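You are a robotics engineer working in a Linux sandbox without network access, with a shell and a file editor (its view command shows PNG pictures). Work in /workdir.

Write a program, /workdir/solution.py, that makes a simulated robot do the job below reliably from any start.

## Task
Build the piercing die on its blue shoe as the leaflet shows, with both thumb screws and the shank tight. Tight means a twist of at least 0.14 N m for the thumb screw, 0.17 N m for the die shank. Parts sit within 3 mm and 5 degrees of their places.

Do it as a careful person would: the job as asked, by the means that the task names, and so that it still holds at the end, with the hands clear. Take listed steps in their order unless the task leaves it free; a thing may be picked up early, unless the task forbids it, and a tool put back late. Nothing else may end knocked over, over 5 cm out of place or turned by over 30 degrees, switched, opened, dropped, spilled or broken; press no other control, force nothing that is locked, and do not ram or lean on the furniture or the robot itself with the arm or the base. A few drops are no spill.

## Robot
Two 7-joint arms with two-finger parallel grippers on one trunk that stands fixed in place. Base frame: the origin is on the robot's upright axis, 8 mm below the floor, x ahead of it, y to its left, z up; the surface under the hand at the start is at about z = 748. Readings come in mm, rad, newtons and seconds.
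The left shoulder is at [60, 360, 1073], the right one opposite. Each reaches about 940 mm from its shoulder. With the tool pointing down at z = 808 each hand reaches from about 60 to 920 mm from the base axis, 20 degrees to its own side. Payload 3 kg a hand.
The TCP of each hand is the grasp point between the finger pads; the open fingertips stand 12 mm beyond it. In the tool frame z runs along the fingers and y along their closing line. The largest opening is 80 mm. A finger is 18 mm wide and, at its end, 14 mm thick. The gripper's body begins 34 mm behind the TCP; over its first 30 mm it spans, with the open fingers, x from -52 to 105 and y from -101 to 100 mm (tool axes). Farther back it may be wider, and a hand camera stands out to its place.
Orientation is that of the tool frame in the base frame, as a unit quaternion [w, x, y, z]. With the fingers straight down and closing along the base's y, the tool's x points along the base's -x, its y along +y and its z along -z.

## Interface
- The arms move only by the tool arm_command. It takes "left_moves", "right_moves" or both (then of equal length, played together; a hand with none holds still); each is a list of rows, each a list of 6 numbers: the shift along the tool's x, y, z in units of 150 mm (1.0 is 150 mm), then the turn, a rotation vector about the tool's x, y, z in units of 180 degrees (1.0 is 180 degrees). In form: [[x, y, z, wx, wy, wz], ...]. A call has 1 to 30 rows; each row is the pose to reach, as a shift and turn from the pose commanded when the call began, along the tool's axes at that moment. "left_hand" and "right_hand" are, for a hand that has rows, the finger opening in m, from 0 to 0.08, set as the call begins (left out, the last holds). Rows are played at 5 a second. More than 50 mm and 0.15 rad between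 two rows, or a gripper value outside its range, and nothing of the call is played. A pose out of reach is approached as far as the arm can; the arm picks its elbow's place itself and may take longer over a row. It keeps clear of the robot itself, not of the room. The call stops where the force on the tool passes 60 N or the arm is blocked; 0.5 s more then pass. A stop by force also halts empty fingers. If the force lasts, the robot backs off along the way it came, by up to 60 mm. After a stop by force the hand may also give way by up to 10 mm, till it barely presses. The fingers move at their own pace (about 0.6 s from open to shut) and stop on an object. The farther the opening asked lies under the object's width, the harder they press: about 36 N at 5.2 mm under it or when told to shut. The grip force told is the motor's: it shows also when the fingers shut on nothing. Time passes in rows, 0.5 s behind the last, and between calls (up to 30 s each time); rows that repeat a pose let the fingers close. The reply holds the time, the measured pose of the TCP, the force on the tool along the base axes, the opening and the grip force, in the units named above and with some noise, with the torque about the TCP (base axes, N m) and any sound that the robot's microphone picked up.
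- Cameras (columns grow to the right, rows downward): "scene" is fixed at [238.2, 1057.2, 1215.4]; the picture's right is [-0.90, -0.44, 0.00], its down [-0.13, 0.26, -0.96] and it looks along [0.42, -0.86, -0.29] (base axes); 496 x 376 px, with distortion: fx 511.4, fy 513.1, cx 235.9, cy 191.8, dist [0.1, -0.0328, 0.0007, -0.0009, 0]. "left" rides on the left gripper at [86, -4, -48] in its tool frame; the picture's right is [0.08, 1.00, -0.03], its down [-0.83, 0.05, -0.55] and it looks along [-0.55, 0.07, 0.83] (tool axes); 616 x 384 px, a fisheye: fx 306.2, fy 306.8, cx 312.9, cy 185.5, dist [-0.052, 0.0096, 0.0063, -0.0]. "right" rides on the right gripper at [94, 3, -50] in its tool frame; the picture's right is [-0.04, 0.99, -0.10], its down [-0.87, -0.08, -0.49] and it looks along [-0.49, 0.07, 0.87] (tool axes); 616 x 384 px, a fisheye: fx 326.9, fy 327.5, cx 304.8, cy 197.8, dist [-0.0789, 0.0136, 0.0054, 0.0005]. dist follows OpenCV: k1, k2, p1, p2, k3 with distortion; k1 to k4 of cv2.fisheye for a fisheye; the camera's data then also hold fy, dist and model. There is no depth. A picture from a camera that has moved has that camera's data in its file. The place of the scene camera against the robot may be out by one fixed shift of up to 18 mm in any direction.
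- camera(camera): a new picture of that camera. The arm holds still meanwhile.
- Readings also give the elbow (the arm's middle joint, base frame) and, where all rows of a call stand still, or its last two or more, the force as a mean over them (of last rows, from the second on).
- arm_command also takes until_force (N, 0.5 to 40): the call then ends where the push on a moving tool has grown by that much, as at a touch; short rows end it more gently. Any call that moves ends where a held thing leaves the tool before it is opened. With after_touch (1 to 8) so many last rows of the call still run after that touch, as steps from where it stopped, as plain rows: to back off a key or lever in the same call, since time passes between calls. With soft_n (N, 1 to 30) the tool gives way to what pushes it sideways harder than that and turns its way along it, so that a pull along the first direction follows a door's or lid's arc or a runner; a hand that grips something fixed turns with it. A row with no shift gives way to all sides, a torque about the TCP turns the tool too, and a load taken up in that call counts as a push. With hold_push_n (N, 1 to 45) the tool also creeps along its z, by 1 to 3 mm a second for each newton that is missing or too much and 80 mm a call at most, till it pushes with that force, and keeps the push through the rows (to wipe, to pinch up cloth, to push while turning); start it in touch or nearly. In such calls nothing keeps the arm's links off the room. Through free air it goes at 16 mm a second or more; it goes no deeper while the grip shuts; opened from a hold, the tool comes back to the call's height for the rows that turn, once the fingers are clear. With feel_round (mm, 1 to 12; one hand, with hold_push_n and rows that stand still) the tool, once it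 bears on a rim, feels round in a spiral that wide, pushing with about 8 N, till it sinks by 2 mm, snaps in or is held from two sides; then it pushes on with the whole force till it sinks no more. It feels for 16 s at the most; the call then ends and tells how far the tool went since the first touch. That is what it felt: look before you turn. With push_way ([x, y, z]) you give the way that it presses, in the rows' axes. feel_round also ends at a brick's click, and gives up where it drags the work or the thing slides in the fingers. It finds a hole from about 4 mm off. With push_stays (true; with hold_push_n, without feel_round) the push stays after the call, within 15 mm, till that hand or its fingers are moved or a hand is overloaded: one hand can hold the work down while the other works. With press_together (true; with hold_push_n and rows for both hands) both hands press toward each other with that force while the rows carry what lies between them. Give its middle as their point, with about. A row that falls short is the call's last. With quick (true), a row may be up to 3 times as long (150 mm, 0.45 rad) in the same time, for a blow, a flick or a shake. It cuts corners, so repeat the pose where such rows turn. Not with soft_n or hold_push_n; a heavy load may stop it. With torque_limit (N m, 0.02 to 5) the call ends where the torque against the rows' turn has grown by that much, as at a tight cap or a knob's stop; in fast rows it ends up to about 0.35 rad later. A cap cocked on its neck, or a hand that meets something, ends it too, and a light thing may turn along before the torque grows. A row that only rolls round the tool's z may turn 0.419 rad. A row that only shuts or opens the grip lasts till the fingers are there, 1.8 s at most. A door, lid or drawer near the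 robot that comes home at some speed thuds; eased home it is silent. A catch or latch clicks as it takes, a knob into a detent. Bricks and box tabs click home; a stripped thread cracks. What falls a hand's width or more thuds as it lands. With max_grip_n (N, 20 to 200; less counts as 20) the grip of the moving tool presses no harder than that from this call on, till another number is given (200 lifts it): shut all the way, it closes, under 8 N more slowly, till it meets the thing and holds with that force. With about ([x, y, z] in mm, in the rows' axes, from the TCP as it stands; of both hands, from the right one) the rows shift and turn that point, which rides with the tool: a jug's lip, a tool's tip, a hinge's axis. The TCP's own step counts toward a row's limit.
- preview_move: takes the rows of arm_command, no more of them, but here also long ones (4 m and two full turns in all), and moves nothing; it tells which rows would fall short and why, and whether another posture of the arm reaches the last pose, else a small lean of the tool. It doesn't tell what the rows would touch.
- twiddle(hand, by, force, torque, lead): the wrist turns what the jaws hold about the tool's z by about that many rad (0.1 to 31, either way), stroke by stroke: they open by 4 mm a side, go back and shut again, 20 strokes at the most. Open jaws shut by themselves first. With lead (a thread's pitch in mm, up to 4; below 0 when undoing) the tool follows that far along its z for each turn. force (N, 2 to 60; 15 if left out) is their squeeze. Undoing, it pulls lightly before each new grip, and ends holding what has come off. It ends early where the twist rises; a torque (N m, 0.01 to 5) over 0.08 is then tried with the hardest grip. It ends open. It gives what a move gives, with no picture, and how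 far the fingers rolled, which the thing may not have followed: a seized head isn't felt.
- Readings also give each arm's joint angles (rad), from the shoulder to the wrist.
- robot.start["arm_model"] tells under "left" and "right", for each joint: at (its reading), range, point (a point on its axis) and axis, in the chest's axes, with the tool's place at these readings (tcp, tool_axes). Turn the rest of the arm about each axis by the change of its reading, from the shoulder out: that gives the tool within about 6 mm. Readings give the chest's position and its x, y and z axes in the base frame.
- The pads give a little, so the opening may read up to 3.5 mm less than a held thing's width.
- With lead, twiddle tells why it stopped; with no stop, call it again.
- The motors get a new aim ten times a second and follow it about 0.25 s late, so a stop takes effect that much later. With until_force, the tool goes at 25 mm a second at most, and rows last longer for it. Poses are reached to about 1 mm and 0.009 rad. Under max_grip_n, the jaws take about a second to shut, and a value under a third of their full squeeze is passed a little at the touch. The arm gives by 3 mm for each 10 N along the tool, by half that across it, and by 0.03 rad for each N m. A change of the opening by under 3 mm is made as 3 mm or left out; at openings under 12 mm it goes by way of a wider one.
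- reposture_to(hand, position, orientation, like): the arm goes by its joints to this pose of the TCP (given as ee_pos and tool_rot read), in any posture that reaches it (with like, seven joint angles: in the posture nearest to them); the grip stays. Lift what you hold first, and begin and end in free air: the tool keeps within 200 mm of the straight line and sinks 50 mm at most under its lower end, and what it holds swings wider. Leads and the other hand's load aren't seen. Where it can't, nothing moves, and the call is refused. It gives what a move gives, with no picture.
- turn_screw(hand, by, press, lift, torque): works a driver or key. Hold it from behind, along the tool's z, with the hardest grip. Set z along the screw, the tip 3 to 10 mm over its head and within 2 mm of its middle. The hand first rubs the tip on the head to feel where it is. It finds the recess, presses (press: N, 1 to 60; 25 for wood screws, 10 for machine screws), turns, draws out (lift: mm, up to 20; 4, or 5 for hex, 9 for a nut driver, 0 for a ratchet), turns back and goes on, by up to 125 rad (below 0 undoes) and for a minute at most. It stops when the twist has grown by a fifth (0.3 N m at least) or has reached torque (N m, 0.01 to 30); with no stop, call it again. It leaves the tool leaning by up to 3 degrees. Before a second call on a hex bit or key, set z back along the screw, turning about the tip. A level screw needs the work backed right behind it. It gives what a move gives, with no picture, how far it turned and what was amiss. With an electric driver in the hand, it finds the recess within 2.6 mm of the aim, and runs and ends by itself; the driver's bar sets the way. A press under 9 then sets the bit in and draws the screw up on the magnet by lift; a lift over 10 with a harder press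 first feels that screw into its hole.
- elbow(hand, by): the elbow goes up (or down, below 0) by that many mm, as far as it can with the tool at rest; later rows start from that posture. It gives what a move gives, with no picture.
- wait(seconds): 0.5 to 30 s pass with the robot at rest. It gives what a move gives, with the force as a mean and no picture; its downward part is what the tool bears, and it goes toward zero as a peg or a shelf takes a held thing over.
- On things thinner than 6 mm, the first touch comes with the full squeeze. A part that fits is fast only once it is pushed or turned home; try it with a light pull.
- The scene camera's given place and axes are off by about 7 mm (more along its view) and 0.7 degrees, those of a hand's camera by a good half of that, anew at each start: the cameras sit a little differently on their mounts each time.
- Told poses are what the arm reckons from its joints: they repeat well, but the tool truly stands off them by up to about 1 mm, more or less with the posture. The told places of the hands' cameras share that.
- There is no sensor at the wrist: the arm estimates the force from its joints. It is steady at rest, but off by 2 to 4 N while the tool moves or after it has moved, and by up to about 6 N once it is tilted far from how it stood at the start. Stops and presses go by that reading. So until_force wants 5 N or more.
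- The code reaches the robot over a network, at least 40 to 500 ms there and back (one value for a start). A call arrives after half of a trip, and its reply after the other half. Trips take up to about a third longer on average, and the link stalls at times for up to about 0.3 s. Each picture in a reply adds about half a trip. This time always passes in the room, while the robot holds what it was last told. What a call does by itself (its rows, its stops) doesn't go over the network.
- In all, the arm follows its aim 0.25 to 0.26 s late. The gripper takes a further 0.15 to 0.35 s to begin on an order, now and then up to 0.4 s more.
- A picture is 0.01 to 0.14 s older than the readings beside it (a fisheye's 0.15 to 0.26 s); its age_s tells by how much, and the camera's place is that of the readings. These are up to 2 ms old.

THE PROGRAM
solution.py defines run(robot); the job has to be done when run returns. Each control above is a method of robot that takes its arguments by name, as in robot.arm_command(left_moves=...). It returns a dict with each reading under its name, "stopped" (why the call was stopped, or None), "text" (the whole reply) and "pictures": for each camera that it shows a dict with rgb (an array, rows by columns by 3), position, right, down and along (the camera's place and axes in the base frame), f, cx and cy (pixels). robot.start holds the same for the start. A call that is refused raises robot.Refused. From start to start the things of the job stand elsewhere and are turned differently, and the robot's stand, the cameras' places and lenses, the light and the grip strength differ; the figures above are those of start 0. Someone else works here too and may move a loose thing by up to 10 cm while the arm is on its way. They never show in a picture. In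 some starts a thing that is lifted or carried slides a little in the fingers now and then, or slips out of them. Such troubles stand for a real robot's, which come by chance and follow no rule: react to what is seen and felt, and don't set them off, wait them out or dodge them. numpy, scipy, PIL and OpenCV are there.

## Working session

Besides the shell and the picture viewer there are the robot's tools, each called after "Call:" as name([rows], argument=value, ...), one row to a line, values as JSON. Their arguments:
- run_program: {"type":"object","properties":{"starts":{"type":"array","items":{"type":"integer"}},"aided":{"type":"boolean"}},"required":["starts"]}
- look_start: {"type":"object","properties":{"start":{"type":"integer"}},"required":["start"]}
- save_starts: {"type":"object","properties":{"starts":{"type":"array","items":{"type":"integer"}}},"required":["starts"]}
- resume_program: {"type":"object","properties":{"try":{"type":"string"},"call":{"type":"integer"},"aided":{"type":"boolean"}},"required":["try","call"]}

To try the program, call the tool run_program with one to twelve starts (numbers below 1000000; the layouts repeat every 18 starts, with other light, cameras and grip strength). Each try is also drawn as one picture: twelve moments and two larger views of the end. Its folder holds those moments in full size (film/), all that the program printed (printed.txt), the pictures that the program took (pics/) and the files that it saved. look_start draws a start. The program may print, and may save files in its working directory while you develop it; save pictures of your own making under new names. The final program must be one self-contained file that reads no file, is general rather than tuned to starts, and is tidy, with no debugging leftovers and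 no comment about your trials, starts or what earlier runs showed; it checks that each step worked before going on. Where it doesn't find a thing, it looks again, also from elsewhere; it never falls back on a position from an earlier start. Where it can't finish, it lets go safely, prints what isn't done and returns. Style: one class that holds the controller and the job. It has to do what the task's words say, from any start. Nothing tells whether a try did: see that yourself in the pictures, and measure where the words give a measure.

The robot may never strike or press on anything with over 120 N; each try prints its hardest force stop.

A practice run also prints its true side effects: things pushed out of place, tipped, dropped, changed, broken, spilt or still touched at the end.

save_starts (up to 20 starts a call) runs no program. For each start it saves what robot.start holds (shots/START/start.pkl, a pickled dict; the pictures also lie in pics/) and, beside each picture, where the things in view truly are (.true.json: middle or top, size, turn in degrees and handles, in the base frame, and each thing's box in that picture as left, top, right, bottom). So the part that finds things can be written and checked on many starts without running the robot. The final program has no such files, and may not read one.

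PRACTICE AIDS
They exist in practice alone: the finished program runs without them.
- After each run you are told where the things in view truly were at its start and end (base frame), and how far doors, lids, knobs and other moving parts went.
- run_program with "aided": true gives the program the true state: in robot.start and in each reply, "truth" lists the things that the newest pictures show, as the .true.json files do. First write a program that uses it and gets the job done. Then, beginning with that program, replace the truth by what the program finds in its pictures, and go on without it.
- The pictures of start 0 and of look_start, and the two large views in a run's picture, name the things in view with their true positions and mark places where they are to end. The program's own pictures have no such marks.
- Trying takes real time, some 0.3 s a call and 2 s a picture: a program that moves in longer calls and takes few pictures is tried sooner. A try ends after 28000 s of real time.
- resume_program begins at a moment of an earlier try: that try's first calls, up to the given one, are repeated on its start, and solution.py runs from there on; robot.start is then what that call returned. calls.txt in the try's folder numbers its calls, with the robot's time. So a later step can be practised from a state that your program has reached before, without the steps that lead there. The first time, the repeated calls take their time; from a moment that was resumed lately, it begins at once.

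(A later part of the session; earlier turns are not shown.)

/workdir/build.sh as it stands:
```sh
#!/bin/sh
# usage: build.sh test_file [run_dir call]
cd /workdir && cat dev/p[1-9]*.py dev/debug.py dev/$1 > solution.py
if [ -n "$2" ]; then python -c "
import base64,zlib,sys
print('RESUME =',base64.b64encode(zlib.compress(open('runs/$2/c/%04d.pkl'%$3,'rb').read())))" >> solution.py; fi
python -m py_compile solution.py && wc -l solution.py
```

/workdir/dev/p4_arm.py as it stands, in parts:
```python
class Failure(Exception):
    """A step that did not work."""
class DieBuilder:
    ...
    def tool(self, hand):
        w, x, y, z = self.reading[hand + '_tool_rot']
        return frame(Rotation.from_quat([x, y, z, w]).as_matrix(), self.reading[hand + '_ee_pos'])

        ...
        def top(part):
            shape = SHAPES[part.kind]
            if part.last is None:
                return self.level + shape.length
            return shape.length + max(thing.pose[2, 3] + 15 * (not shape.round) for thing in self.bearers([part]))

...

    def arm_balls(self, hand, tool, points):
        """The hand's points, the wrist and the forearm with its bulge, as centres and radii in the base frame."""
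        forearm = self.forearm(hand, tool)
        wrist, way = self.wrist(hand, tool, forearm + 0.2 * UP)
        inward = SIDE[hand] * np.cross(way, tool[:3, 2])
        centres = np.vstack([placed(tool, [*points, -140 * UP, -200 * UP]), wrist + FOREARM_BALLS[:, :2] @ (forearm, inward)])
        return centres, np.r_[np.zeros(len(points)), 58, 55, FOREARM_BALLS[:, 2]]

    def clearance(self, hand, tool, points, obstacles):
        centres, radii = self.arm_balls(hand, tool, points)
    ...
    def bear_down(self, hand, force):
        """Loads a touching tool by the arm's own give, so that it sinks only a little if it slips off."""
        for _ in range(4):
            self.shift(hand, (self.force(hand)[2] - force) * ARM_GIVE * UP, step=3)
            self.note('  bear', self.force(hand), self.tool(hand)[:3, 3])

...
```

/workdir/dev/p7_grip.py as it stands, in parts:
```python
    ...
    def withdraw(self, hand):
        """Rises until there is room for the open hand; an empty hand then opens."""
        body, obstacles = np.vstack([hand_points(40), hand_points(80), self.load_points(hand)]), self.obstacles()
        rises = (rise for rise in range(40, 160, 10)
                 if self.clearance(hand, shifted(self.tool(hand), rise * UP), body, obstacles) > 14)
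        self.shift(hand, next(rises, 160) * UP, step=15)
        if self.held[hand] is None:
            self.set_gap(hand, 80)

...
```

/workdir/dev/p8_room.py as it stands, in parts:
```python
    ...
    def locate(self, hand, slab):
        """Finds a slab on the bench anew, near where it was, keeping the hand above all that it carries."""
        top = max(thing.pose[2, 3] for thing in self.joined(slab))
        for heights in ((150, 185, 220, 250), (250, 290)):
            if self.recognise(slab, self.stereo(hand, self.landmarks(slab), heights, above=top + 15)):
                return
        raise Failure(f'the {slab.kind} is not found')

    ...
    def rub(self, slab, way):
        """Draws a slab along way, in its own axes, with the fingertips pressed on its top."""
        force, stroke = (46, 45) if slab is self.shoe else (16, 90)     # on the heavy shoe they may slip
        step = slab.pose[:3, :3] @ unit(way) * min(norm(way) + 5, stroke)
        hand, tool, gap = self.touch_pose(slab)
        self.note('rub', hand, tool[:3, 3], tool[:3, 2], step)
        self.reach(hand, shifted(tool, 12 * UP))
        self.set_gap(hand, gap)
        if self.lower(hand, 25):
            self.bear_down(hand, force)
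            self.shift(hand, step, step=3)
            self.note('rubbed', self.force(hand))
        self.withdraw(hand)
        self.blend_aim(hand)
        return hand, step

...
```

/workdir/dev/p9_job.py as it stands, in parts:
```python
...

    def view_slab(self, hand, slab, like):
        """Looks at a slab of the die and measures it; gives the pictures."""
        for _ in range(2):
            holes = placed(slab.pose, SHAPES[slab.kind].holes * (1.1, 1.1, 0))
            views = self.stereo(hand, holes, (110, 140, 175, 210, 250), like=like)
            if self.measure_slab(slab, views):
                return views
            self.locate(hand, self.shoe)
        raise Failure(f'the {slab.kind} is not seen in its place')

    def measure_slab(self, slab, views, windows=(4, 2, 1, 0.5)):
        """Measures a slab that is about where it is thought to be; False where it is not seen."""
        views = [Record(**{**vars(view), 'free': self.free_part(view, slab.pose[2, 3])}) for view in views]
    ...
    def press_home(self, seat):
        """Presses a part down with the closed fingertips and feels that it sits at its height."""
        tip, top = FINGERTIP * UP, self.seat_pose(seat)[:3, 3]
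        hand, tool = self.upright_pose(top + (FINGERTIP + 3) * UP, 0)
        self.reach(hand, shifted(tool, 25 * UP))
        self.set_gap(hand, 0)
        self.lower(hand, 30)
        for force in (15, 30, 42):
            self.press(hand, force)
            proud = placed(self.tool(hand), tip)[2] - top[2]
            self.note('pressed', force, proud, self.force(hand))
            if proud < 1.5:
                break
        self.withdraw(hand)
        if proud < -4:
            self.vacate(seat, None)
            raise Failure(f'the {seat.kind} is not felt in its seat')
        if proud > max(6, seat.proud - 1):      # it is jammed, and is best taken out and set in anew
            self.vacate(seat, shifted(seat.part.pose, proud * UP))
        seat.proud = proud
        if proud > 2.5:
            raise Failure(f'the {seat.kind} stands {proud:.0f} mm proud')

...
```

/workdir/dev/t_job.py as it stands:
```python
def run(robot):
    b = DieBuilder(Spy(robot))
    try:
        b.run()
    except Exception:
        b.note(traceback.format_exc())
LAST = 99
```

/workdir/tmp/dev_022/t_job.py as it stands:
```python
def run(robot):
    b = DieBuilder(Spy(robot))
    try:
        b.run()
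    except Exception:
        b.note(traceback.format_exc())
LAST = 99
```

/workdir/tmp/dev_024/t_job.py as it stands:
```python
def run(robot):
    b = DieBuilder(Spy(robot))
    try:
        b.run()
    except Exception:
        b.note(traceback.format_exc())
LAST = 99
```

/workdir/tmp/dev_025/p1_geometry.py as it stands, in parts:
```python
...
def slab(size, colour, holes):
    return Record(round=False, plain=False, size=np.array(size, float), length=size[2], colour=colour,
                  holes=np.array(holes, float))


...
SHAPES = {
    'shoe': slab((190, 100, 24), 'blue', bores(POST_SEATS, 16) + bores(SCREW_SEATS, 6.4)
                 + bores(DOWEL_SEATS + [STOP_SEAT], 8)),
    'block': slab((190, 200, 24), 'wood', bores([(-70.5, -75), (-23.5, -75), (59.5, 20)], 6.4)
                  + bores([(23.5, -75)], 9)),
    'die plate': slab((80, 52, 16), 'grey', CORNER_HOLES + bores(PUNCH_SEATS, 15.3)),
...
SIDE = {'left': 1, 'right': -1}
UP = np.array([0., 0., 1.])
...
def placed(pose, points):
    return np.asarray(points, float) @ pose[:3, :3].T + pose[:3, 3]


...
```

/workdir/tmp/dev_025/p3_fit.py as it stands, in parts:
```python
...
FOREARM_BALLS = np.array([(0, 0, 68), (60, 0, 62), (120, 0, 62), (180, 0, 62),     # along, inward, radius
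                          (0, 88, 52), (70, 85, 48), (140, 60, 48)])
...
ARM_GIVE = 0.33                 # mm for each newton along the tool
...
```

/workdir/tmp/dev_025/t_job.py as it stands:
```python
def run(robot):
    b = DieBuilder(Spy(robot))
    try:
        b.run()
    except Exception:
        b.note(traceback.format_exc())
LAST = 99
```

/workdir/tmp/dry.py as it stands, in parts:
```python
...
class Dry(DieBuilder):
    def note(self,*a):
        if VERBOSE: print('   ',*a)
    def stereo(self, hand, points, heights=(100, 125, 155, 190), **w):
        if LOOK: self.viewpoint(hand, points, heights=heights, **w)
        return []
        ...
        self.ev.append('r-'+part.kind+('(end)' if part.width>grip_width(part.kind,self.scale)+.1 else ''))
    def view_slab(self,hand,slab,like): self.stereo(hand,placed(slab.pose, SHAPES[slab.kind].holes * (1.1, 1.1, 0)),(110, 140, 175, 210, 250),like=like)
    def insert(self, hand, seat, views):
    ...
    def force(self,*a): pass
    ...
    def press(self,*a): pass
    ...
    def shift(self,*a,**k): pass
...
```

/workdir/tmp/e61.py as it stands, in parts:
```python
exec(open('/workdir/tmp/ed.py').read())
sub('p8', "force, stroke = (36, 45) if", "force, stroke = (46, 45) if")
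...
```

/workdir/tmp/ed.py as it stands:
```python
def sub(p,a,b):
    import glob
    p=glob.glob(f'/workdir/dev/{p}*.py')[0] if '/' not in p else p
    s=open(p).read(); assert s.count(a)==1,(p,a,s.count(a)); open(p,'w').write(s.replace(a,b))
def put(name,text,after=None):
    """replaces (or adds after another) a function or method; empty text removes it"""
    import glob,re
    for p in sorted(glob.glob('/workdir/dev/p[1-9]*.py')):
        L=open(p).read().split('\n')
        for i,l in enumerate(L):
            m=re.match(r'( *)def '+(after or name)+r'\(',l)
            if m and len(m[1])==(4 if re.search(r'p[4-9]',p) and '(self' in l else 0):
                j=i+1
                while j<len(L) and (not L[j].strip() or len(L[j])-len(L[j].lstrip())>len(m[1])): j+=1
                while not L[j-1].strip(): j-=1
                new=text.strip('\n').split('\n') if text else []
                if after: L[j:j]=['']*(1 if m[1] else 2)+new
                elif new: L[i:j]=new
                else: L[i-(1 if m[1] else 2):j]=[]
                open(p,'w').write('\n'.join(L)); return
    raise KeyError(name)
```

```bash
cd /workdir && cat > tmp/e62.py <<'EOF'
exec(open('/workdir/tmp/ed.py').read())
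put('arm_balls', '''
    def arm_balls(self, hand, tool, points):
        """The hand's points and the forearm, at both likely places of the wrist, as centres and radii."""
        forearm = self.forearm(hand, tool)
        centres = [placed(tool, [*points, -140 * UP, -200 * UP])]
        for wrist, way in (self.wrist(hand, tool), self.wrist(hand, tool, forearm + 0.2 * UP)):
            centres.append(wrist + FOREARM_BALLS[:, :2] @ (forearm, SIDE[hand] * np.cross(way, tool[:3, 2])))
        return np.vstack(centres), np.r_[np.zeros(len(points)), 58, 55, np.tile(FOREARM_BALLS[:, 2], 2)]
''')
sub('p8', "force, stroke = (46, 45) if", "force, stroke = (39, 45) if")
sub('p4', "* ARM_GIVE * UP, step=3)", "* ARM_GIVE * UP, step=1.5)")
put('view_slab', '''
    def view_slab(self, hand, slab, like):
        """Looks at a slab of the die, if need be from other sides, and measures it; gives the pictures."""
        views = []
        for _ in range(2):
            holes = placed(slab.pose, SHAPES[slab.kind].holes * (1.1, 1.1, 0))
            views = self.stereo(hand, holes, (110, 140, 175, 210, 250), like=like, unlike=views)
            if self.measure_slab(slab, views):
                return views
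            self.locate(hand, self.shoe)
        raise Failure(f'the {slab.kind} is not seen in its place')
''')
EOF
python tmp/e62.py && ./build.sh t_job.py && (python tmp/dry.py 0 1 2 3 4 5 6 7 8 > tmp/dry_a.txt 2>&1 &  python tmp/dry.py 9 10 11 12 13 14 15 16 17 > tmp/dry_b.txt 2>&1; wait); cat tmp/dry_a.txt tmp/dry_b.txt
```

```text
2183 solution.py
0 71 r-spring r-stop pin r-screw(end) r-screw(end) rub-shoe rub-shoe rub-shoe rub-shoe r-screw(end) < shank:7.0 r-shank > < > top plate:6.2 r-top plate s0 s1 s1
1 24 r-screw(end) < > < >
2 44 r-die plate rub-shoe rub-shoe rub-shoe r-screw(end) < rub-punch plate > < > r-shank(end) s1 s1
3 65 r-spring r-spring r-button r-die plate r-screw(end) rub-shoe rub-shoe rub-shoe rub-shoe rub-shoe r-screw(end) < > < > s0 s1 s1 s1
4 37 r-spring r-punch plate r-shank(end) r-screw(end) rub-shoe rub-shoe rub-shoe rub-shoe < rub-top plate > < > s0 s1 s1
5 61 r-button r-button r-top plate rub-shoe rub-shoe rub-shoe rub-shoe r-screw(end) < r-shank(end) > < > s0 s1 s1
6 45 r-die plate rub-shoe rub-shoe rub-shoe r-screw(end) r-screw(end) < > < > r-punch plate s0 s1 s1
7 47 r-stripper rub-shoe rub-shoe rub-shoe rub-shoe r-post r-screw(end) < > < > r-shank(end) s0 s0 s1
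8 44 r-punch plate rub-shoe rub-shoe rub-shoe r-screw(end) r-screw(end) < > < > r-shank(end) s0 s0
9 46 r-spring r-button rub-shoe rub-shoe rub-shoe < > < > r-shank(end) s0 s1
10 74 r-spring r-button r-screw(end) rub-shoe rub-shoe rub-shoe r-screw(end) < shank:5.7 r-shank > < > r-shank(end) s1 s1
11 67 r-die plate r-shank screw:5.4 r-screw rub-shoe rub-shoe rub-shoe r-screw(end) < r-shank(end) > < > r-shank(end) s0 s1 s1
12 65 r-spring r-spring rub-die plate r-spring r-die plate r-button rub-shoe rub-shoe rub-shoe rub-shoe r-screw(end) < > < > s1 s0 s1
13 89 r-stop pin r-screw(end) r-screw(end) r-stripper rub-shoe rub-shoe rub-shoe rub-shoe r-button r-screw(end) < r-shank > < > r-shank(end) s1 s1 s1
14 37 r-shank(end) rub-shoe rub-shoe r-screw(end) < > < > r-shank(end) s1
15 40 r-shank(end) r-screw(end) rub-shoe rub-shoe rub-shoe r-screw(end) < > < > r-shank(end) s1 s1
16 67 r-shank(end) r-screw(end) r-stripper rub-shoe rub-shoe rub-shoe rub-shoe r-button rub-die plate r-screw(end) < r-punch plate rub-top plate > < > r-shank(end) s1 s1
17 65 r-screw(end) r-screw(end) rub-shoe rub-shoe rub-shoe rub-shoe r-screw(end) r-screw(end) < > < > shank:6.9SKEW48 r-shank s1 s1 s1
```

```bash
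cd /workdir && W=150 ./lgr 026_start250 402 480 "stage|cand|preview|camera" | head -50; echo; W=150 ./lgr 026_start257 362 410 "stage|cand|preview|camera" | head -40; echo;  W=150 ./lgr 026_start265 116 128 "stage|cand|preview|camera"
```

```text
[406 t663] found button 0.67 [ 646.6 -183.41 760.71] 1.00 0 
[406 t663] confirm button 0.75 [0.88 0.61] [ 646.6 -183.35 760.64] [-0. 0.06 -0.07]
[406 t663] plan button right 1.42 [-0. 0. 6.] [ 0. 0. -1.] [ 0. 0. -1.]
[409 t667] confirm button 0.80 [0.85 0.63 0.89] [ 646.64 -183.43 760.76] [ 0.05 -0.08 0.12]
[413 t673] grip 0.00 14.13 [0.09 0. 5.74] [-0.1 -0.8 1.5]
[414 t674] FAILURE the fingers did not get the button
[422 t685] slab die plate 0.99 [650.21 102.68 783.57] [0.05 0.12 0.07] 13.36
[428 t694] found button 0.77 [608.2 -92.55 760.58] 1.00 0 
[428 t694] confirm button 0.82 [0.83 0.78] [608.15 -92.43 760.52] [-0.05 0.12 -0.06]
[428 t694] plan button right 1.42 [-0. 0. 6.] [ 0. 0. -1.] [ 0. 0. -1.]
[431 t698] confirm button 0.84 [0.82 0.8 0.87] [608.24 -92.5 760.61] [ 0.09 -0.07 0.09]
[435 t704] grip 12.90 14.13 [0.01 0. 5.69] [0.4 0.5 1.7]
[439 t710] slab die plate 0.96 [650.13 102.61 783.45] [-0.08 -0.07 -0.12] 13.25
[439 t710] in hand button 0.71 0.72 [-0.33 0.21 0.33] -0.82
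[442 t715] touch button left 13.76 of 15.08 [ 0.11 0. 13.77] [-0.6 -0.8 1.2]
[443 t718] wrung 12 [ 0.43 -0.22 10.37] [ 0.7 -1. 11. ]
[447 t723] SEATED button 0.84 10.50 10.36 [(10.6)]
[453 t734] pressed 15 11.25 [-1.5 0.4 15.8]
[454 t736] pressed 30 11.05 [-5. -3. 32.1]
[455 t738] pressed 42 5.55 [-5.6 -4.8 39.1]
[457 t740] FAILURE the button stands 6 mm proud
[465 t754] pressed 15 5.35 [-1.3 0.7 14.7]
[466 t756] pressed 30 5.35 [-4.7 -2.8 31.1]
[467 t758] pressed 42 0.45 [-3.4 -3.7 42.4]
[469 t761] CHECKPOINT stop pin
[478 t776] slab shoe 0.93 [650.38 102.16 768.28] [-0.18 -0.23 -0.08] 12.15

[362 t624] grip 13.60 14.77 [-0.42 0. 4.61] [ 1.7 -2.6 -0.8]
[366 t631] slab die plate 0.98 [708.56 -6.06 778.56] [ 0.18 0.08 -0.51] -21.88
[366 t631] in hand button 0.78 0.88 [0.18 0.1 0.33] -1.32
[368 t635] touch button left 15.33 of 15.75 [-0.05 -0.25 15.33] [ 1.4 -3. 1.1]
[369 t639] wrung 12 [-0.49 0.16 8.13] [ 2.6 -3.8 12.4]
[373 t644] SEATED button 0.88 7.94 8.13 [(9.4)]
[379 t654] pressed 15 8.93 [-0.8 -2.6 14.1]
[380 t656] pressed 30 8.83 [-3.3 0.8 30.3]
[381 t658] pressed 42 5.73 [-6. 2.5 40. ]
[383 t661] FAILURE the button stands 6 mm proud
[391 t675] pressed 15 5.83 [-3.5 -0.7 15.7]
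[392 t677] pressed 30 5.83 [-4.9 2.2 30.2]
[393 t679] pressed 42 2.83 [-8.1 3.1 39.5]
[395 t682] FAILURE the button stands 3 mm proud
[403 t695] pressed 15 2.63 [-2.8 0. 14.6]
[404 t697] pressed 30 2.63 [-4.4 1.4 30.6]
[405 t699] pressed 42 0.73 [-9.7 4.8 44.1]
[407 t702] CHECKPOINT button

[118 t237] found screw 0.59 [583.3 -90.77 757.25] 0.00 0 
[118 t237] confirm screw 0.77 [0.76 0.77] [583.32 -90.75 757.21] [ 0.03 0.02 -0.03]
[118 t237] plan screw right 1.46 [ 0. 23.23 3. ] [-0. 0. -1.] [-0. 0. -1.]
[121 t241] confirm screw 0.73 [0.75 0.75 0.66] [583.46 -90.73 757.32] [0.13 0.02 0.11]
[125 t249] grip 0.00 46.46 [-0.5 23.23 3.44] [0. 1.3 2.2]
[126 t250] FAILURE the fingers did not get the screw
[128 t253] site shoe [-170. 30. 0.] 13.27 [ 614.94 -139.72 769.27]
```

```bash
cd /workdir && for d in runs/02[3-6]*; do echo -n "${d##*start}: "; awk '/CHECKPOINT/{k=$5" "$6} /pressed 42/{printf "%s %.1f; ", k, $6}' $d/log.txt; echo; done | grep ";"; grep -E "^(45[3-5]|46[5-7]) " runs/026_start250/trace.txt | cut -c1-330
```

```text
216: dowel  0.1; 
219: dowel  1.8; 
233: button  0.4; 
237: button  0.1; 
246: button  0.5; 
249: dowel  1.8; 
250: button  5.6; button  0.5; 
257: button  5.7; button  2.8; button  0.7; 
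270: button  0.9; 
453 arm_command {'right_moves': 7, 'hold_push_n': 15, 'push_way': [0.018430284929825284, 0.14744769021113513, 0.9888981258192405]} t733.5 [652.4, 94.3, 806.7] F[-1.5, 0.4, 15.8] M[0.01, 0.08, 0.1] gap 0.0 39.3 q7 -1.265 
454 arm_command {'right_moves': 7, 'hold_push_n': 30, 'push_way': [0.01623872708614137, 0.15084410922622274, 0.9884241794160891]} t735.5 [652.4, 94.2, 806.5] F[-5.0, -3.0, 32.1] M[-0.01, 0.16, 0.11] gap 0.0 39.5 q7 -1.264 
455 arm_command {'right_moves': 7, 'hold_push_n': 42, 'push_way': [0.01871363323814319, 0.1586451927180313, 0.9871582967075175]} t737.5 [652.2, 94.3, 801.0] F[-5.6, -4.8, 39.1] M[0.01, -0.04, 0.16] gap 0.0 39.2 q7 -1.26 
465 arm_command {'right_moves': 7, 'hold_push_n': 15, 'push_way': [0.01803485024010307, 0.14565842674033513, 0.9891705448992845]} t753.9 [652.9, 94.2, 800.8] F[-1.3, 0.7, 14.7] M[0.07, -0.14, -0.08] gap 0.0 25.9 q7 -1.255 
466 arm_command {'right_moves': 7, 'hold_push_n': 30, 'push_way': [0.01619049252669406, 0.15163602387602182, 0.9883037914603049]} t755.9 [653.0, 94.3, 800.8] F[-4.7, -2.8, 31.1] M[-0.03, -0.01, -0.08] gap 0.0 25.5 q7 -1.255 
467 arm_command {'right_moves': 7, 'hold_push_n': 42, 'push_way': [0.016476396161569914, 0.15604574171627109, 0.9876124011279657]} t757.9 [652.9, 94.3, 795.9] F[-3.4, -3.7, 42.4] M[-0.08, 0.16, -0.03] gap 0.0 25.5 q7 -1.253 
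```

```bash
cd /workdir && cat > tmp/e63.py <<'EOF'
exec(open('/workdir/tmp/ed.py').read())
sub('p9', """        for force in (15, 30, 42):
            self.press(hand, force)
            proud = placed(self.tool(hand), tip)[2] - top[2]
            self.note('pressed', force, proud, self.force(hand))
            if proud < 1.5:
""", """        for force in (15, 30, 44, 45, 45, 51, 52):
            (self.press if force <= 45 else self.bear_down)(hand, force)
            proud = placed(self.tool(hand), tip)[2] - top[2]
            self.note('pressed', force, proud, self.force(hand))
            if proud < (1.5 if force < 45 else 2.2):
""")
sub('p7', "        self.shift(hand, next(rises, 160) * UP, step=15)\n", "        self.shift(hand, (self.tool(hand)[2, 3] + next(rises, 160) - self.aim[hand][2, 3]) * UP, step=15)\n")
EOF
python tmp/e63.py && ./build.sh t_job.py; cat dev/p2*.py dev/p3*.py
```

```text
2183 solution.py

# ---------------------------------------------------------------------------- pictures

def project(view, points, camera=None):
    """Pixels of base frame points in a hand camera's fisheye picture."""
    camera = view.camera if camera is None else camera
    return to_pixels(view, (np.asarray(points, float) - camera[:3, 3]) @ camera[:3, :3])


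def to_pixels(view, local):
    radius = np.hypot(local[..., 0], local[..., 1]) + 1e-9
    angle = np.arctan2(radius, local[..., 2])
    bent = angle * np.polyval([*view.dist[::-1], 1], np.minimum(angle, 1.3) ** 2)
    return local[..., :2] * (bent / radius)[..., None] * view.focal + view.centre


def sample(image, pixels):
    image, pixels = np.asarray(image, np.float32), np.asarray(pixels, np.float32)
    return cv2.remap(image, pixels[..., 0], pixels[..., 1], cv2.INTER_LINEAR)


def blank_out(mask, pixels, margin):
    hull = cv2.convexHull(np.clip(pixels, -2000, 2000).round().astype(np.int32))
    cv2.fillConvexPoly(mask, hull, 0)
    cv2.polylines(mask, [hull], True, 0, 2 * margin + 1)


def shades(rgb):
    """Brightness and two colour differences for finding edges, and their usual slope from grain."""
    r, g, b = np.moveaxis(np.sqrt(rgb.astype(np.float32) + 4), 2, 0)
    image = cv2.GaussianBlur(np.dstack([(r + g + b) / 3, 2 * (r - g), 1.5 * (b - g)]), (0, 0), 0.85)
    return image, np.median(norm(np.gradient(image[60:-60, 100:-100], axis=1)))


def make_view(picture, hand, tool, gap, correction, green):
    """A picture with its lens, its told pose and a mask of what the hand leaves free."""
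    axes = np.array([picture['right'], picture['down'], picture['along']], float).T
    told = frame(Rotation.from_matrix(axes).as_matrix(), picture['position'])
    view = Record(hand=hand, tool=tool, gap=gap, told=told, camera=told, rgb=picture['rgb'],
                  dist=np.array(picture['dist']), focal=np.array([picture['f'], picture['fy']]),
                  centre=np.array([picture['cx'], picture['cy']]))
    if correction is not None:
        view.camera = calibrated(view, correction)
    view.free = free_of_hand(view, gap)
    view.shades, view.grain = shades(view.rgb)
    view.green = bench_green(view) if green is None else green
    view.colours = {material: np.float16(likeness) for material, likeness in colours(view).items()}
    return view


def free_of_hand(view, gap):
    """A mask of the lens's circle less the fingers at an opening."""
    rows, columns = np.indices(view.rgb.shape[:2])
    mask = (np.hypot(columns - view.centre[0], rows - view.centre[1]) < 308).astype(np.float32)
    for box in hand_boxes(gap)[:7]:
        corners = lattice(*(np.linspace(*side, 5) for side in box))
        blank_out(mask, project(view, placed(view.tool, corners)), 16 if view.camera is view.told else 4)
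    return mask


def tones(view):
    """Red against green, blue against green and brightness, all as logarithms."""
    log = np.log(cv2.GaussianBlur(view.rgb.astype(np.float32), (0, 0), 0.8) + 8)
    return np.dstack([log[..., 0] - log[..., 1], log[..., 2] - log[..., 1], log[..., 1]])


def bench_green(view):
    """The tone that the bench has in a camera, from a picture that shows much of it."""
    pixels = project(view, lattice(range(620, 930, 6), range(-520, 520, 6), [BENCH_LEVEL]))[None]
    values = sample(tones(view), pixels)[sample(view.free, pixels) > 0.99]
    green = (values[:, 0] + values[:, 1] < -0.12) & (np.abs(values[:, 0] - values[:, 1]) < 0.38)
    return np.median(values[green] if green.mean() > 0.3 else values, axis=0)


def bench_tone(view, tone):
    """The commonest tone of a picture near its camera's green."""
    values, middle = tone[::4, ::4][view.free[::4, ::4] > 0], view.green
    for _ in range(4):
        weight = np.exp(-norm((values - middle) / (0.07, 0.07, 0.6)) ** 2)
        middle = (weight @ values + 100 * view.green) / (weight.sum() + 100)
    return middle


def colours(view):
    """How much each pixel looks like each material, judged against the green bench."""
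    tone = tones(view)
    r, b, light = np.moveaxis(tone - bench_tone(view, tone).astype(np.float32), 2, 0)
    red = ramp(r, 0.65, 0.85)
    yellow = ramp(-b, 0.1, 0.28) * ramp(r - b, 0.35, 0.55) * ramp(r, 0.1, 0.2) * (1 - red)
    plain = 1 - ramp(np.abs(r - b), 0.2, 0.32)
    grey = ramp(r + b, 0.1, 0.22) * plain
    bench = (1 - ramp(np.hypot(r, b), 0.08, 0.17)) * ramp(light, -1, -0.7)
    local = light - cv2.blur(light * bench, (61, 61)) / (cv2.blur(bench, (61, 61)) + 1e-3)
    return {'bench': bench, 'ground': bench, 'red': red, 'yellow': yellow,
            'blue': ramp(b - r, 0.2, 0.32), 'grey': grey, 'light': light,
            'wood': ramp(r, 0.2, 0.3) * ramp(r - b, 0.25, 0.4) * (1 - ramp(-b, 0.5, 0.7)) * (1 - red),
            'steel': np.maximum(grey, plain * ramp(np.abs(local), 0.2, 0.4)),
            'black': ramp(-light, 0.35, 0.7) * ramp(r + b, 0, 0.15),
            'paper': grey * ramp(light, 0, 0.25)}


# ---------------------------------------------------------------------------- finding things

def resting_tilts(kind):
    """How a part can rest: upright, on its side and, where its ends differ, on its head."""
    shape = SHAPES[kind]
    return [0, np.pi / 2, np.pi][:1 if not shape.round else 2 if shape.plain else 3]


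def steady_tilts(kind):
    """How a part is best put down: slender and top-heavy ones on their side."""
    return [0] if not SHAPES[kind].round else [0, np.pi / 2] if kind in ('button', 'spring', 'stop pin') else [np.pi / 2]


def tipped_tilt(kind):
    """The tilt of a lying part whose thin end has sunk to the ground."""
    (_, neck, radius, _), *stem = SHAPES[kind].steps
    return np.pi / 2 - min((np.arctan2(radius - r, neck - end) for _, end, r, _ in stem), default=0)


def resting_pose(kind, tilt, scale, x, y, level, yaw):
    """The pose of a thing at rest with its middle over (x, y); lying, its top points to yaw."""
    rot = spin(yaw) @ rotation([0, tilt, 0])
    pose = frame(rot, (x, y, 0) + rot[:, 2] * SHAPES[kind].length * scale / 2)
    return shifted(pose, (level - placed(pose, np.vstack(solids(kind, scale)))[:, 2].min()) * UP)


def propped(kind, pose, scale, floor, obstacles):
    """A lying thing's pose, lifted and tipped so that it bears on a floor and on the prisms under it."""
    shape = SHAPES[kind]
    middle = placed(pose, -shape.length * scale / 2 * UP)
    if shape.round:
        underside = np.vstack([placed(pose, np.outer(span(a, b, 3), UP) * scale) - r * scale * UP
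                               for a, b, r, _ in shape.steps])
    else:
        underside = placed(pose, lattice(*(span(-side / 2, side / 2, 4) for side in shape.size[:2]), [-shape.length]) * scale)
    under = np.where(plan_distance(underside, obstacles) < -1.5, obstacles[:, 6], floor).max(1)
    ways = unit(pose[:3, [2] if shape.round else [0, 1]].T * (1, 1, 0))
    levers = np.c_[np.ones(len(under)), (underside - middle) @ ways.T]
    lift, *slopes = linprog(np.eye(1 + len(ways))[0], -levers, underside[:, 2] - under,
                            bounds=[(None, None)] + [(-0.7, 0.7)] * len(ways)).x
    return frame(rotation(np.cross(slopes @ ways, UP)), middle + lift * UP) @ shifted(pose, -middle)


def tilted(kind, pose, scale, turn):
    """A pose turned about the thing's middle, by a rotation vector in its own axes."""
    middle = -SHAPES[kind].length * scale / 2 * UP
    return pose @ frame(rotation(turn), middle) @ frame(pos=-middle)


def stencil(kind, tilt, scale):
    """A thing seen from above: groups of (material, heights, points about its middle)."""
    if kind == 'leaflet':
        xs = np.linspace(-1, 1, 24) * (LEAFLET_HALF_WIDTH - 10)
        ends = np.array([-1, 1]) * (LEAFLET_HALF_WIDTH + 20)
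        return [('paper', (6,), lattice(xs, [6 * LEAFLET_SLOPE])),
                ('paper', (70,), lattice(xs, [70 * LEAFLET_SLOPE])),
                ('around ground', (0,), np.vstack([lattice(xs, [-6]), lattice(ends, [0, 3, 6])]))]
    shape = SHAPES[kind]
    top = shape.length * scale
    if not shape.round:
        x, y = shape.size[:2] * scale / 2
        return [(shape.colour, (top,), rim(x - 4, y - 4, x / 6)),
                ('around ground', (0, top), rim(x + 5, y + 5, x / 6)),
                ('hole', (top,), np.vstack([circle(max(r - 3.5, 0), 4) + (u, v, 0)
                                            for u, v, r in shape.holes * scale]))]
    radius = shape.radius * scale
    steps = [(a * scale, b * scale, r * scale, colour) for a, b, r, colour in shape.steps]
    if tilt != np.pi / 2:
        _, end, r, colour = steps[0]
        heights = (2, -end - 2) if tilt else (top + end + 2, top - 2)
        mirrors = colour == 'steel' and not tilt        # upright steel shows the ground in its flank
        return [(colour, heights[mirrors:], circle(0.7 * r, 12)), ('around ground', (0, top), circle(radius + 4, 16))]
    groups = [(colour, (radius,), lattice(top / 2 + span(a - 2, b + 2, 4), np.array([-1, 0, 1]) * max(r - 4, 0) * 0.7))
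              for a, b, r, colour in steps if a - b > 7]
    around = [lattice(top / 2 + span(a - 3, b + 3, 5), (-r - 5, r + 5)) for a, b, r, _ in steps]
    around.append(lattice((-top / 2 - 6, top / 2 + 6), (-3, 0, 3)))
    return groups + [('around ground', (radius,), np.vstack(around))]


def plan_view(views, low, high, level, cell=2.):
    """The pictures merged into maps of a level patch; layer() gives the map of one material."""
    grid = np.stack(np.meshgrid(np.arange(low[0], high[0], cell), np.arange(low[1], high[1], cell),
                                [level], indexing='ij'), -1)[:, :, 0]
    coarse = cv2.resize(grid, (grid.shape[1] // 3, grid.shape[0] // 3))
    layers = {}

    def one_view(view, material, height):
        points = coarse + UP * height
        ray = view.camera[:3, 3] - points
        pixels, weight = (cv2.resize(values.astype(np.float32), grid.shape[1::-1]) for values in
                          (project(view, points), unit(ray)[..., 2] ** 3 * 300 / norm(ray)))
        weight = weight * sample(view.free, pixels)
        if material != 'hole':
            return sample(view.colours[material], pixels), weight
        brush = np.ones((int(20 / cell) | 1,) * 2)
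        dip = cv2.morphologyEx(sample(view.colours['light'], pixels), cv2.MORPH_BLACKHAT, brush)
        return ramp(dip, 0.08, 0.35), weight

    def layer(material, heights):
        """A thing's own material shows at all of its heights, that around it at one at least."""
        key = material, tuple(np.round(heights))
        if key not in layers:
            merge, unseen = (np.max, 0.6) if material.startswith('around') else (np.min, 0.2)
            total, weights = 0.01 * unseen, 0.01
            for view in views:
                values, weight = zip(*(one_view(view, material.split()[-1], h) for h in heights))
                total, weights = total + np.min(weight, 0) * merge(values, 0), weights + np.min(weight, 0)
            layers[key] = total / weights
        return layers[key]

    return Record(layer=layer, grid=grid, cell=cell)


def matches(plan, groups, yaws, count, allowed=True):
    """The best places (score, x, y, yaw) for a stencil among the allowed cells of a plan."""
    maps = [plan.layer(material, heights) for material, heights, _ in groups]
    extent = max(norm(points).max() for _, _, points in groups)
    stride = 2 if extent > 150 else 1
    near = int(norm(groups[0][2]).min() / plan.cell) + 2
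    likely = (cv2.dilate(maps[0], np.ones((2 * near + 1,) * 2)) > 0.35) & allowed
    cells = np.argwhere(likely[::stride, ::stride]) * stride
    pad = int(extent / plan.cell) + 2
    steps = (maps[0].shape[1] + 2 * pad, 1)
    maps = [np.pad(values, pad, constant_values=0.2).ravel() for values in maps]
    index = (cells + pad) @ steps
    best, best_yaw = np.zeros(len(cells)), np.zeros(len(cells))
    for yaw in yaws:
        alive, score = np.arange(len(cells)), np.ones(len(cells))
        for i, (values, (material, _, points)) in enumerate(zip(maps, groups)):
            offsets = np.round((points @ spin(yaw).T)[:, :2] / plan.cell).astype(int) @ steps
            share = sum(values[index[alive] + offset] for offset in offsets) / len(offsets)
            score = score * share ** (2 if material.startswith('around') else 0.6 if i else 1)
            alive, score = alive[score > 0.06], score[score > 0.06]
        better = score > best[alive]
        best[alive[better]], best_yaw[alive[better]] = score[better], yaw
    found = []
    while len(found) < count and best.max(initial=0) > 0:
        i = best.argmax()
        found.append((best[i], *plan.grid[tuple(cells[i])][:2], best_yaw[i]))
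        best[norm(cells - cells[i]) * plan.cell < max(12, extent / 2)] = 0
    return found

# ---------------------------------------------------------------------------- measuring things

def solids(kind, scale):
    """Corner points of each convex piece of a thing, in its own frame."""
    shape = SHAPES[kind]
    if not shape.round:
        x, y = shape.size[:2] / 2
        return [np.vstack([rim(x, y, 12), rim(x, y, 12, -shape.length)]) * scale]
    return [np.vstack([circle(r, 16, a), circle(r, 16, b)]) * scale for a, b, r, _ in shape.steps]


def slab_outline(shape):
    """Points on a slab's holes and upper edges, their outward directions and their group."""
    points, outward = [], []
    for x, y, r in shape.holes:
        ring = circle(1, int(14 + 2 * r))
        points.append(ring * r + (x, y, 0))
        outward.append(-ring)
    on_holes = sum(map(len, points))
    x, y = shape.size[:2] / 2
    for s in (-1, 1):
        for edge, way in ((lattice(span(4 - x, x - 4, 5), [s * y]), (0, s, 0)),
                          (lattice([s * x], span(4 - y, y - 4, 4)), (s, 0, 0))):
            points.append(edge)
            outward.append(np.tile(way, (len(edge), 1)))
    points, outward = np.vstack(points), np.vstack(outward)
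    return points, np.cross(UP, outward), outward, (np.arange(len(points)) >= on_holes).astype(int)


def turned_outline(shape, eye):
    """The same for a round part, seen from eye in its own frame."""
    pieces = []
    toward = unit(eye * (1, 1, 0))

    def ring(radius, z, side=None):
        ways = circle(1, int(20 + 2 * radius))
        pieces.extend((way * radius + UP * z, np.cross(UP, way), way) for way in ways
                      if side is None or side * (way @ toward - radius / (norm(eye[:2]) + 1e-6)) > 0)

    for i, (a, b, r, _) in enumerate(shape.steps):
        grazing = r / (norm(eye[:2]) + 1e-6)
        for s in (-1, 1) if grazing < 0.5 else ():
            way = toward * grazing + s * np.cross(UP, toward) * np.sqrt(1 - grazing ** 2)
            pieces += [(way * r + UP * z, UP, way) for z in span(a - 1, b + 1, 2)]
        for z, sign, j in ((a, 1, i - 1), (b, -1, i + 1)):
            beyond = shape.steps[j][2] if 0 <= j < len(shape.steps) else 0
            faces_eye, chamfer = sign * (eye[2] - z) > 0, min(shape.chamfer, r / 5)
            if faces_eye and not beyond:
                ring(r - chamfer, z, 1)
                ring(r - 0.1 * chamfer, z - 0.7 * sign * chamfer, -1)
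                if shape.bore:
                    ring(shape.bore, z)
            elif beyond < r:
                ring(r - 0.4 * chamfer, z - 0.4 * sign * chamfer, -1 if faces_eye else 1)
            elif beyond == r and sign > 0:
                ring(r, z, 1)
    points, tangent, outward = map(np.array, zip(*pieces))
    rays = points[:, None] + unit(eye - points)[:, None] * np.arange(2, 45.)[:, None]
    covered = np.zeros(len(points), bool)
    for a, b, r, _ in shape.steps:
        covered |= ((rays[..., 2] < a - 0.7) & (rays[..., 2] > b + 0.7) & (norm(rays[..., :2]) < r - 0.7)).any(1)
    return points[~covered], tangent[~covered], outward[~covered], np.ones((~covered).sum(), int)


def find_edges(view, kind, pose, scale, window, floor):
    """Looks across a thing's expected outline, within window mm, for its edges in the picture."""
    shape = SHAPES[kind]
    eye = placed(np.linalg.inv(pose), view.camera[:3, 3]) / scale
    points, tangent, outward, group = turned_outline(shape, eye) if shape.round else slab_outline(shape)
    pixels, ahead, beside = (project(view, placed(pose, p * scale))
                             for p in (points, points + 0.1 * tangent, points + 0.1 * outward))
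    along = unit(ahead - pixels)
    across = along[:, ::-1] * (1, -1)
    across *= np.sign(np.sum(across * (beside - pixels), 1))[:, None]
    width = max(2., window * view.focal[0] / (norm(eye) * scale))
    steps = np.arange(-np.ceil(width) - 4, np.ceil(width) + 4.1, 0.5)
    line = pixels[:, None] + across[:, None] * steps[:, None]
    slope = np.gradient(np.mean([sample(view.shades, line + t * along[:, None]) for t in (-1, 0, 1)], 0), 0.5, axis=1)
    strength = norm(slope) / view.grain
    strength[group == 0] *= np.where(slope[group == 0, :, 0] < 0, 1, 0.3)
    peaks = (strength >= np.roll(strength, 1, 1)) & (strength >= np.roll(strength, -1, 1))
    merit = strength * peaks * np.exp(-(steps / width) ** 2) * (np.abs(steps) <= width + 1)
    best, rows = np.clip(merit.argmax(1), 2, len(steps) - 3), np.arange(len(points))
    low, top, high = (strength[rows, best + i] for i in (-2, 0, 2))
    offset = steps[best] + np.clip(0.5 * (high - low) / np.maximum(2 * top - low - high, 1e-6), -0.5, 0.5)
    seen = sample(view.free, line[:, np.abs(steps) <= 3]).min(1) > 0.99
    seen &= placed(pose, points * scale)[:, 2] > floor
    weight = ramp(top * (merit.max(1) > 0), 1, 5)
    return Record(view=view, points=points[seen], across=across[seen], group=group[seen],
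                  pixels=(pixels + across * offset[:, None])[seen], weight=weight[seen],
                  share=seen.mean())


def edge_errors(edges, pose, scale, bloom, camera=None):
    """How far each edge lies off the outline, in pixels; blur widens each group by its bloom."""
    expected = project(edges.view, placed(pose, edges.points * scale), camera)
    return np.sum((edges.pixels - expected) * edges.across, 1) - bloom[edges.group]


def fit(views, kind, pose, scale, axes, spread, windows=(4, 2, 1, 0.5), floor=0.):
    """Fits a thing's outline, as far as it lies above floor, to pictures.

    spread says how far it may move along and turn about the three axes of the pose axes, and
    how far its scale may change. The result's support is the share of the outline that was found.
    """
    spread = np.r_[spread, 0.4, 0.4]
    loose = spread > 0

    def unpack(x):
        values = np.zeros(9)
        values[loose] = x * spread[loose]
        motion = axes @ frame(rotation(values[3:6]), values[:3]) @ np.linalg.inv(axes)
        return motion @ pose, scale + values[6], values[7:]

    def errors(x):
        return np.concatenate([edge_errors(edges, *unpack(x)) for edges in found])

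    def misfit(x, softness):
        """Stray edges count for little, and all those of one picture for no more than 16."""
        error = errors(x) * weight / softness
        trust = softness * np.sqrt(16 * len(views) / max(len(error), 20))
        return np.r_[trust * np.sign(error) * np.sqrt(np.log1p(error ** 2)), x]

    x = np.zeros(loose.sum())
    for window in windows:
        found = [find_edges(view, kind, *unpack(x)[:2], window, floor) for view in views]
        weight = np.concatenate([edges.weight for edges in found])
        x = least_squares(misfit, x, args=[max(window, 0.6)], ftol=1e-4).x
    hits = (np.abs(errors(x)) < 1.2) & (weight > 0.4)
    by_view = np.split(hits, np.cumsum([len(edges.weight) for edges in found])[:-1])
    return Record(pose=unpack(x)[0], scale=unpack(x)[1], edges=found, support=hits.sum() / max(len(hits), 20),
                  supports=[(some.sum() + 3) / (len(some) + 6) for some in by_view])


def coverage(view, kind, pose, scale, floor=0.):
    """In a picture, the share of a thing's own colour within its outline, and that of ground round it."""
    def share(region, material):
        return ((region * view.free * view.colours[material]).sum() + 5) / ((region * view.free).sum() + 10)

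    masks = np.ones((3, *view.free.shape), np.float32)
    for solid, (mask, margin) in product(solids(kind, scale), zip(masks, (0, 3, 6))):
        blank_out(mask, project(view, np.maximum(placed(pose, solid), (-np.inf, -np.inf, floor))), margin)
    return share(1 - masks[0], SHAPES[kind].colour), share(masks[1] - masks[2], 'ground')


def calibrated(view, correction):
    return view.told @ frame(rotation(correction[3:6]), correction[:3])


def adjust_camera(sightings, pose, scale, rise=15.):
    """The error of a camera's mount that best explains the shoe's edges in several pictures."""
    spread = np.array([4, 4, 6, 0.007, 0.007, 0.007, 15, 15, rise, 0.1, 0.05, 0.4, 0.4])

    def unpack(x):
        v = x * spread
        return v[:6], frame(spin(v[9]) @ pose[:3, :3], pose[:3, 3] + v[6:9]), scale + v[10], v[11:]

    def errors(x):
        correction, *shoe = unpack(x)
        error = np.concatenate([edge_errors(edges, *shoe, calibrated(edges.view, correction)) * edges.weight
                                for edges in sightings])
        return np.r_[error / np.sqrt(0.5 + np.hypot(0.5, error / 1.2)), 0.5 * x]

    return unpack(least_squares(errors, np.zeros(len(spread))).x)[:3]


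# ---------------------------------------------------------------------------- reach and room

UPPER_ARM, FOREARM = 327., 393.
FOREARM_BALLS = np.array([(0, 0, 68), (60, 0, 62), (120, 0, 62), (180, 0, 62),     # along, inward, radius
                          (0, 88, 52), (70, 85, 48), (140, 60, 48)])
FULL_STRETCH = 714.             # the farthest that a wrist is sent from its shoulder
ARM_GIVE = 0.33                 # mm for each newton along the tool
PICK_OPENING = 10.              # how much wider than a part the fingers come down on it
RELEASE_OPENING = 8.
GRIPS_PER_SLANT = 8
SHOVE_SKEW = 0.25               # how far askew a slab follows a push on its side


def prisms(kind, pose, scale):
    """A thing as upright prisms: rows of x, y, yaw, half length, half width, rounding and top."""
    if kind == 'leaflet':
        return [(*placed(pose, (0, LEAFLET_SLOPE * (z - 20) + 60, 0))[:2], heading(pose[:3, 0]),
                 LEAFLET_HALF_WIDTH + 15, 60, 0, pose[2, 3] + z) for z in range(20, 320, 30)]
    shape = SHAPES[kind]
    if not shape.round:
        top = placed(pose, solids(kind, scale)[0])[:, 2].max()
        return [(*pose[:2, 3], heading(pose[:3, 0]), *shape.size[:2] * scale / 2, 0, top)]
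    rows, tilt = [], norm(pose[:2, 2])
    for a, b, r, _ in shape.steps:
        ends, r = placed(pose, np.outer((a, b), UP) * scale), r * scale
        half = norm(ends[0, :2] - ends[1, :2]) / 2
        body = (half, r, 0) if tilt > 0.7 else (half, 0, r)
        rows.append((*ends.mean(0)[:2], heading(pose[:3, 2]), *body, ends[:, 2].max() + r * tilt))
    return rows


def plan_distance(points, obstacles):
    """Distance, seen from above, of each point from each prism; below zero inside it."""
    x, y, yaw, half_x, half_y, rounding, _ = np.asarray(obstacles).T
    dx, dy = points[..., 0, None] - x, points[..., 1, None] - y
    u = np.abs(dx * np.cos(yaw) + dy * np.sin(yaw)) - half_x
    v = np.abs(dy * np.cos(yaw) - dx * np.sin(yaw)) - half_y
    return np.hypot(np.maximum(u, 0), np.maximum(v, 0)) + np.minimum(np.maximum(u, v), 0) - rounding


@cache
def hand_points(gap):
    """Points on the underside of the hand, in the tool frame."""
    points = []
    for i, (x, y, z) in enumerate(hand_boxes(gap)):
        step = 5 if i < 6 else 11
        points.append(lattice(span(*x, step), span(*y, step), z[1:]))
        points.append(lattice(x, span(*y, 2 * step), span(*z, 2 * step)[:-1]))
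    return np.vstack(points)


def grip_width(kind, scale):
    shape = SHAPES[kind]
    return scale * (2 * shape.radius if shape.round else shape.size[1])


def side_grips(kind, scale, slant):
    """Ways to hold a part by its sides at a slant: poses of the tool in its frame and how poor each is."""
    shape = SHAPES[kind]
    if shape.round:
        asides, depths = np.arange(-12, 13, 1.5), np.r_[np.arange(-9, 12, 1.5), np.arange(12, shape.length / 2, 8)]
        thick = min(b for _, b, r, _ in shape.steps if r == shape.radius)
        flank = lattice([0], [0], np.arange(thick + 0.25, 0, 0.5)) * scale
    else:
        asides, depths = np.array([-40, -20, 0, 20, 40]), np.arange(-9, shape.length - 10, 0.5)
        flank = lattice(np.arange(0.5, shape.size[0]) - shape.size[0] / 2, [0], -np.arange(0.5, shape.length)) * scale
    rot, places = rotation([0, -slant, 0]) @ DOWN, lattice(asides, [0], -depths)
    x, _, z = np.moveaxis((flank - places[:, None]) @ rot, 2, 0)
    edge = np.minimum(9 - np.abs(x), np.minimum(FINGERTIP - z, z + 7))
    contact = ramp(edge, -0.5, 1.5).sum(1) * (0.5 if shape.round else 0.07) + 1e-6
    costs = 8 / contact + 0.7 * np.sqrt(abs(slant)) + slant ** 2 + np.abs(places) @ (0.03, 0, 0.005)
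    off_palm = (np.vstack(solids(kind, scale)) @ rot[:, 2]).min() - places @ rot[:, 2] > -30
    best = [i for i in np.argsort(costs) if contact[i] > 3 and off_palm[i]]
    return frame(rot, places[best]), costs[best]


def end_grips(length):
    """The same for holding a lying round part by its two ends."""
    axis = np.array([(0, 0, 3), (0, 0, 6), (0, 0, 9.5), (3, 0, 6), (-3, 0, 6), (5, 0, 8), (-5, 0, 8),
                     (7.5, 0, 9.5), (-7.5, 0, 9.5)])
    return frame(rotation([np.pi / 2, 0, 0]), -length / 2 * UP) @ frame(pos=-axis), 1.3 + 0.05 * norm(axis)


@cache
def square_grips(kind, scale):
    """A part's grips: for each width that it can be held by, the opening and groups of like grips."""
    shape = SHAPES[kind]
    slants = np.radians(np.arange(-150, 151, 7.5) if shape.round else np.arange(-45, 46, 7.5))
    families = [(grip_width(kind, scale), [side_grips(kind, scale, slant) for slant in slants])]
    if shape.round and shape.length < 66:
        families.append((shape.length * scale, [end_grips(shape.length * scale)]))
    return [Record(width=width, opening=width + PICK_OPENING, groups=groups) for width, groups in families]


@cache
def skew_grips(kind, scale):
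    """The same with the fingers askew to a lying part, which they turn as they close."""
    width, slants = grip_width(kind, scale), np.radians(np.outer((-1, 1), np.arange(45, 136, 15))).ravel()
    square = [side_grips(kind, scale, slant) for slant in slants]
    return [Record(width=width, opening=width / np.cos(skew) + 30 * abs(np.tan(skew)) + PICK_OPENING,
                   groups=[(frame(rotation([skew, 0, 0]) @ tools[:, :3, :3], tools[:, :3, 3]), costs + 2 + 4 * abs(skew))
                           for tools, costs in square]) for skew in np.radians([-44, -22, 22, 44])]


def symmetries(kind):
    """The turns about its axis that leave a part as it is."""
    return frame(spin(np.radians(np.arange(0, 360, 10 if SHAPES[kind].round else 180))))
```

```bash
cd /workdir; ls shots | head -30; ls runs/026_start248; python - <<'EOF'
import cv2,glob,numpy as np
fs=sorted(glob.glob('/workdir/runs/026_start248/film/*')); print(len(fs),fs[:3],[cv2.imread(f).shape for f in fs[:3]+fs[-2:]])
EOF
```

```text
0
1
10
11
12
13
14
15
16
17
18
1802
19
2
20
21
22
23
24
25
26
27
28
29
3
30
31
32
33
34
c
calls.txt
film
film.png
log.txt
pics
printed.txt
solution.py
trace.txt
v
12 ['/workdir/runs/026_start248/film/00_0s.png', '/workdir/runs/026_start248/film/01_51s.png', '/workdir/runs/026_start248/film/02_94s.png'] [(400, 640, 3), (400, 640, 3), (400, 640, 3), (400, 640, 3), (400, 640, 3)]
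```

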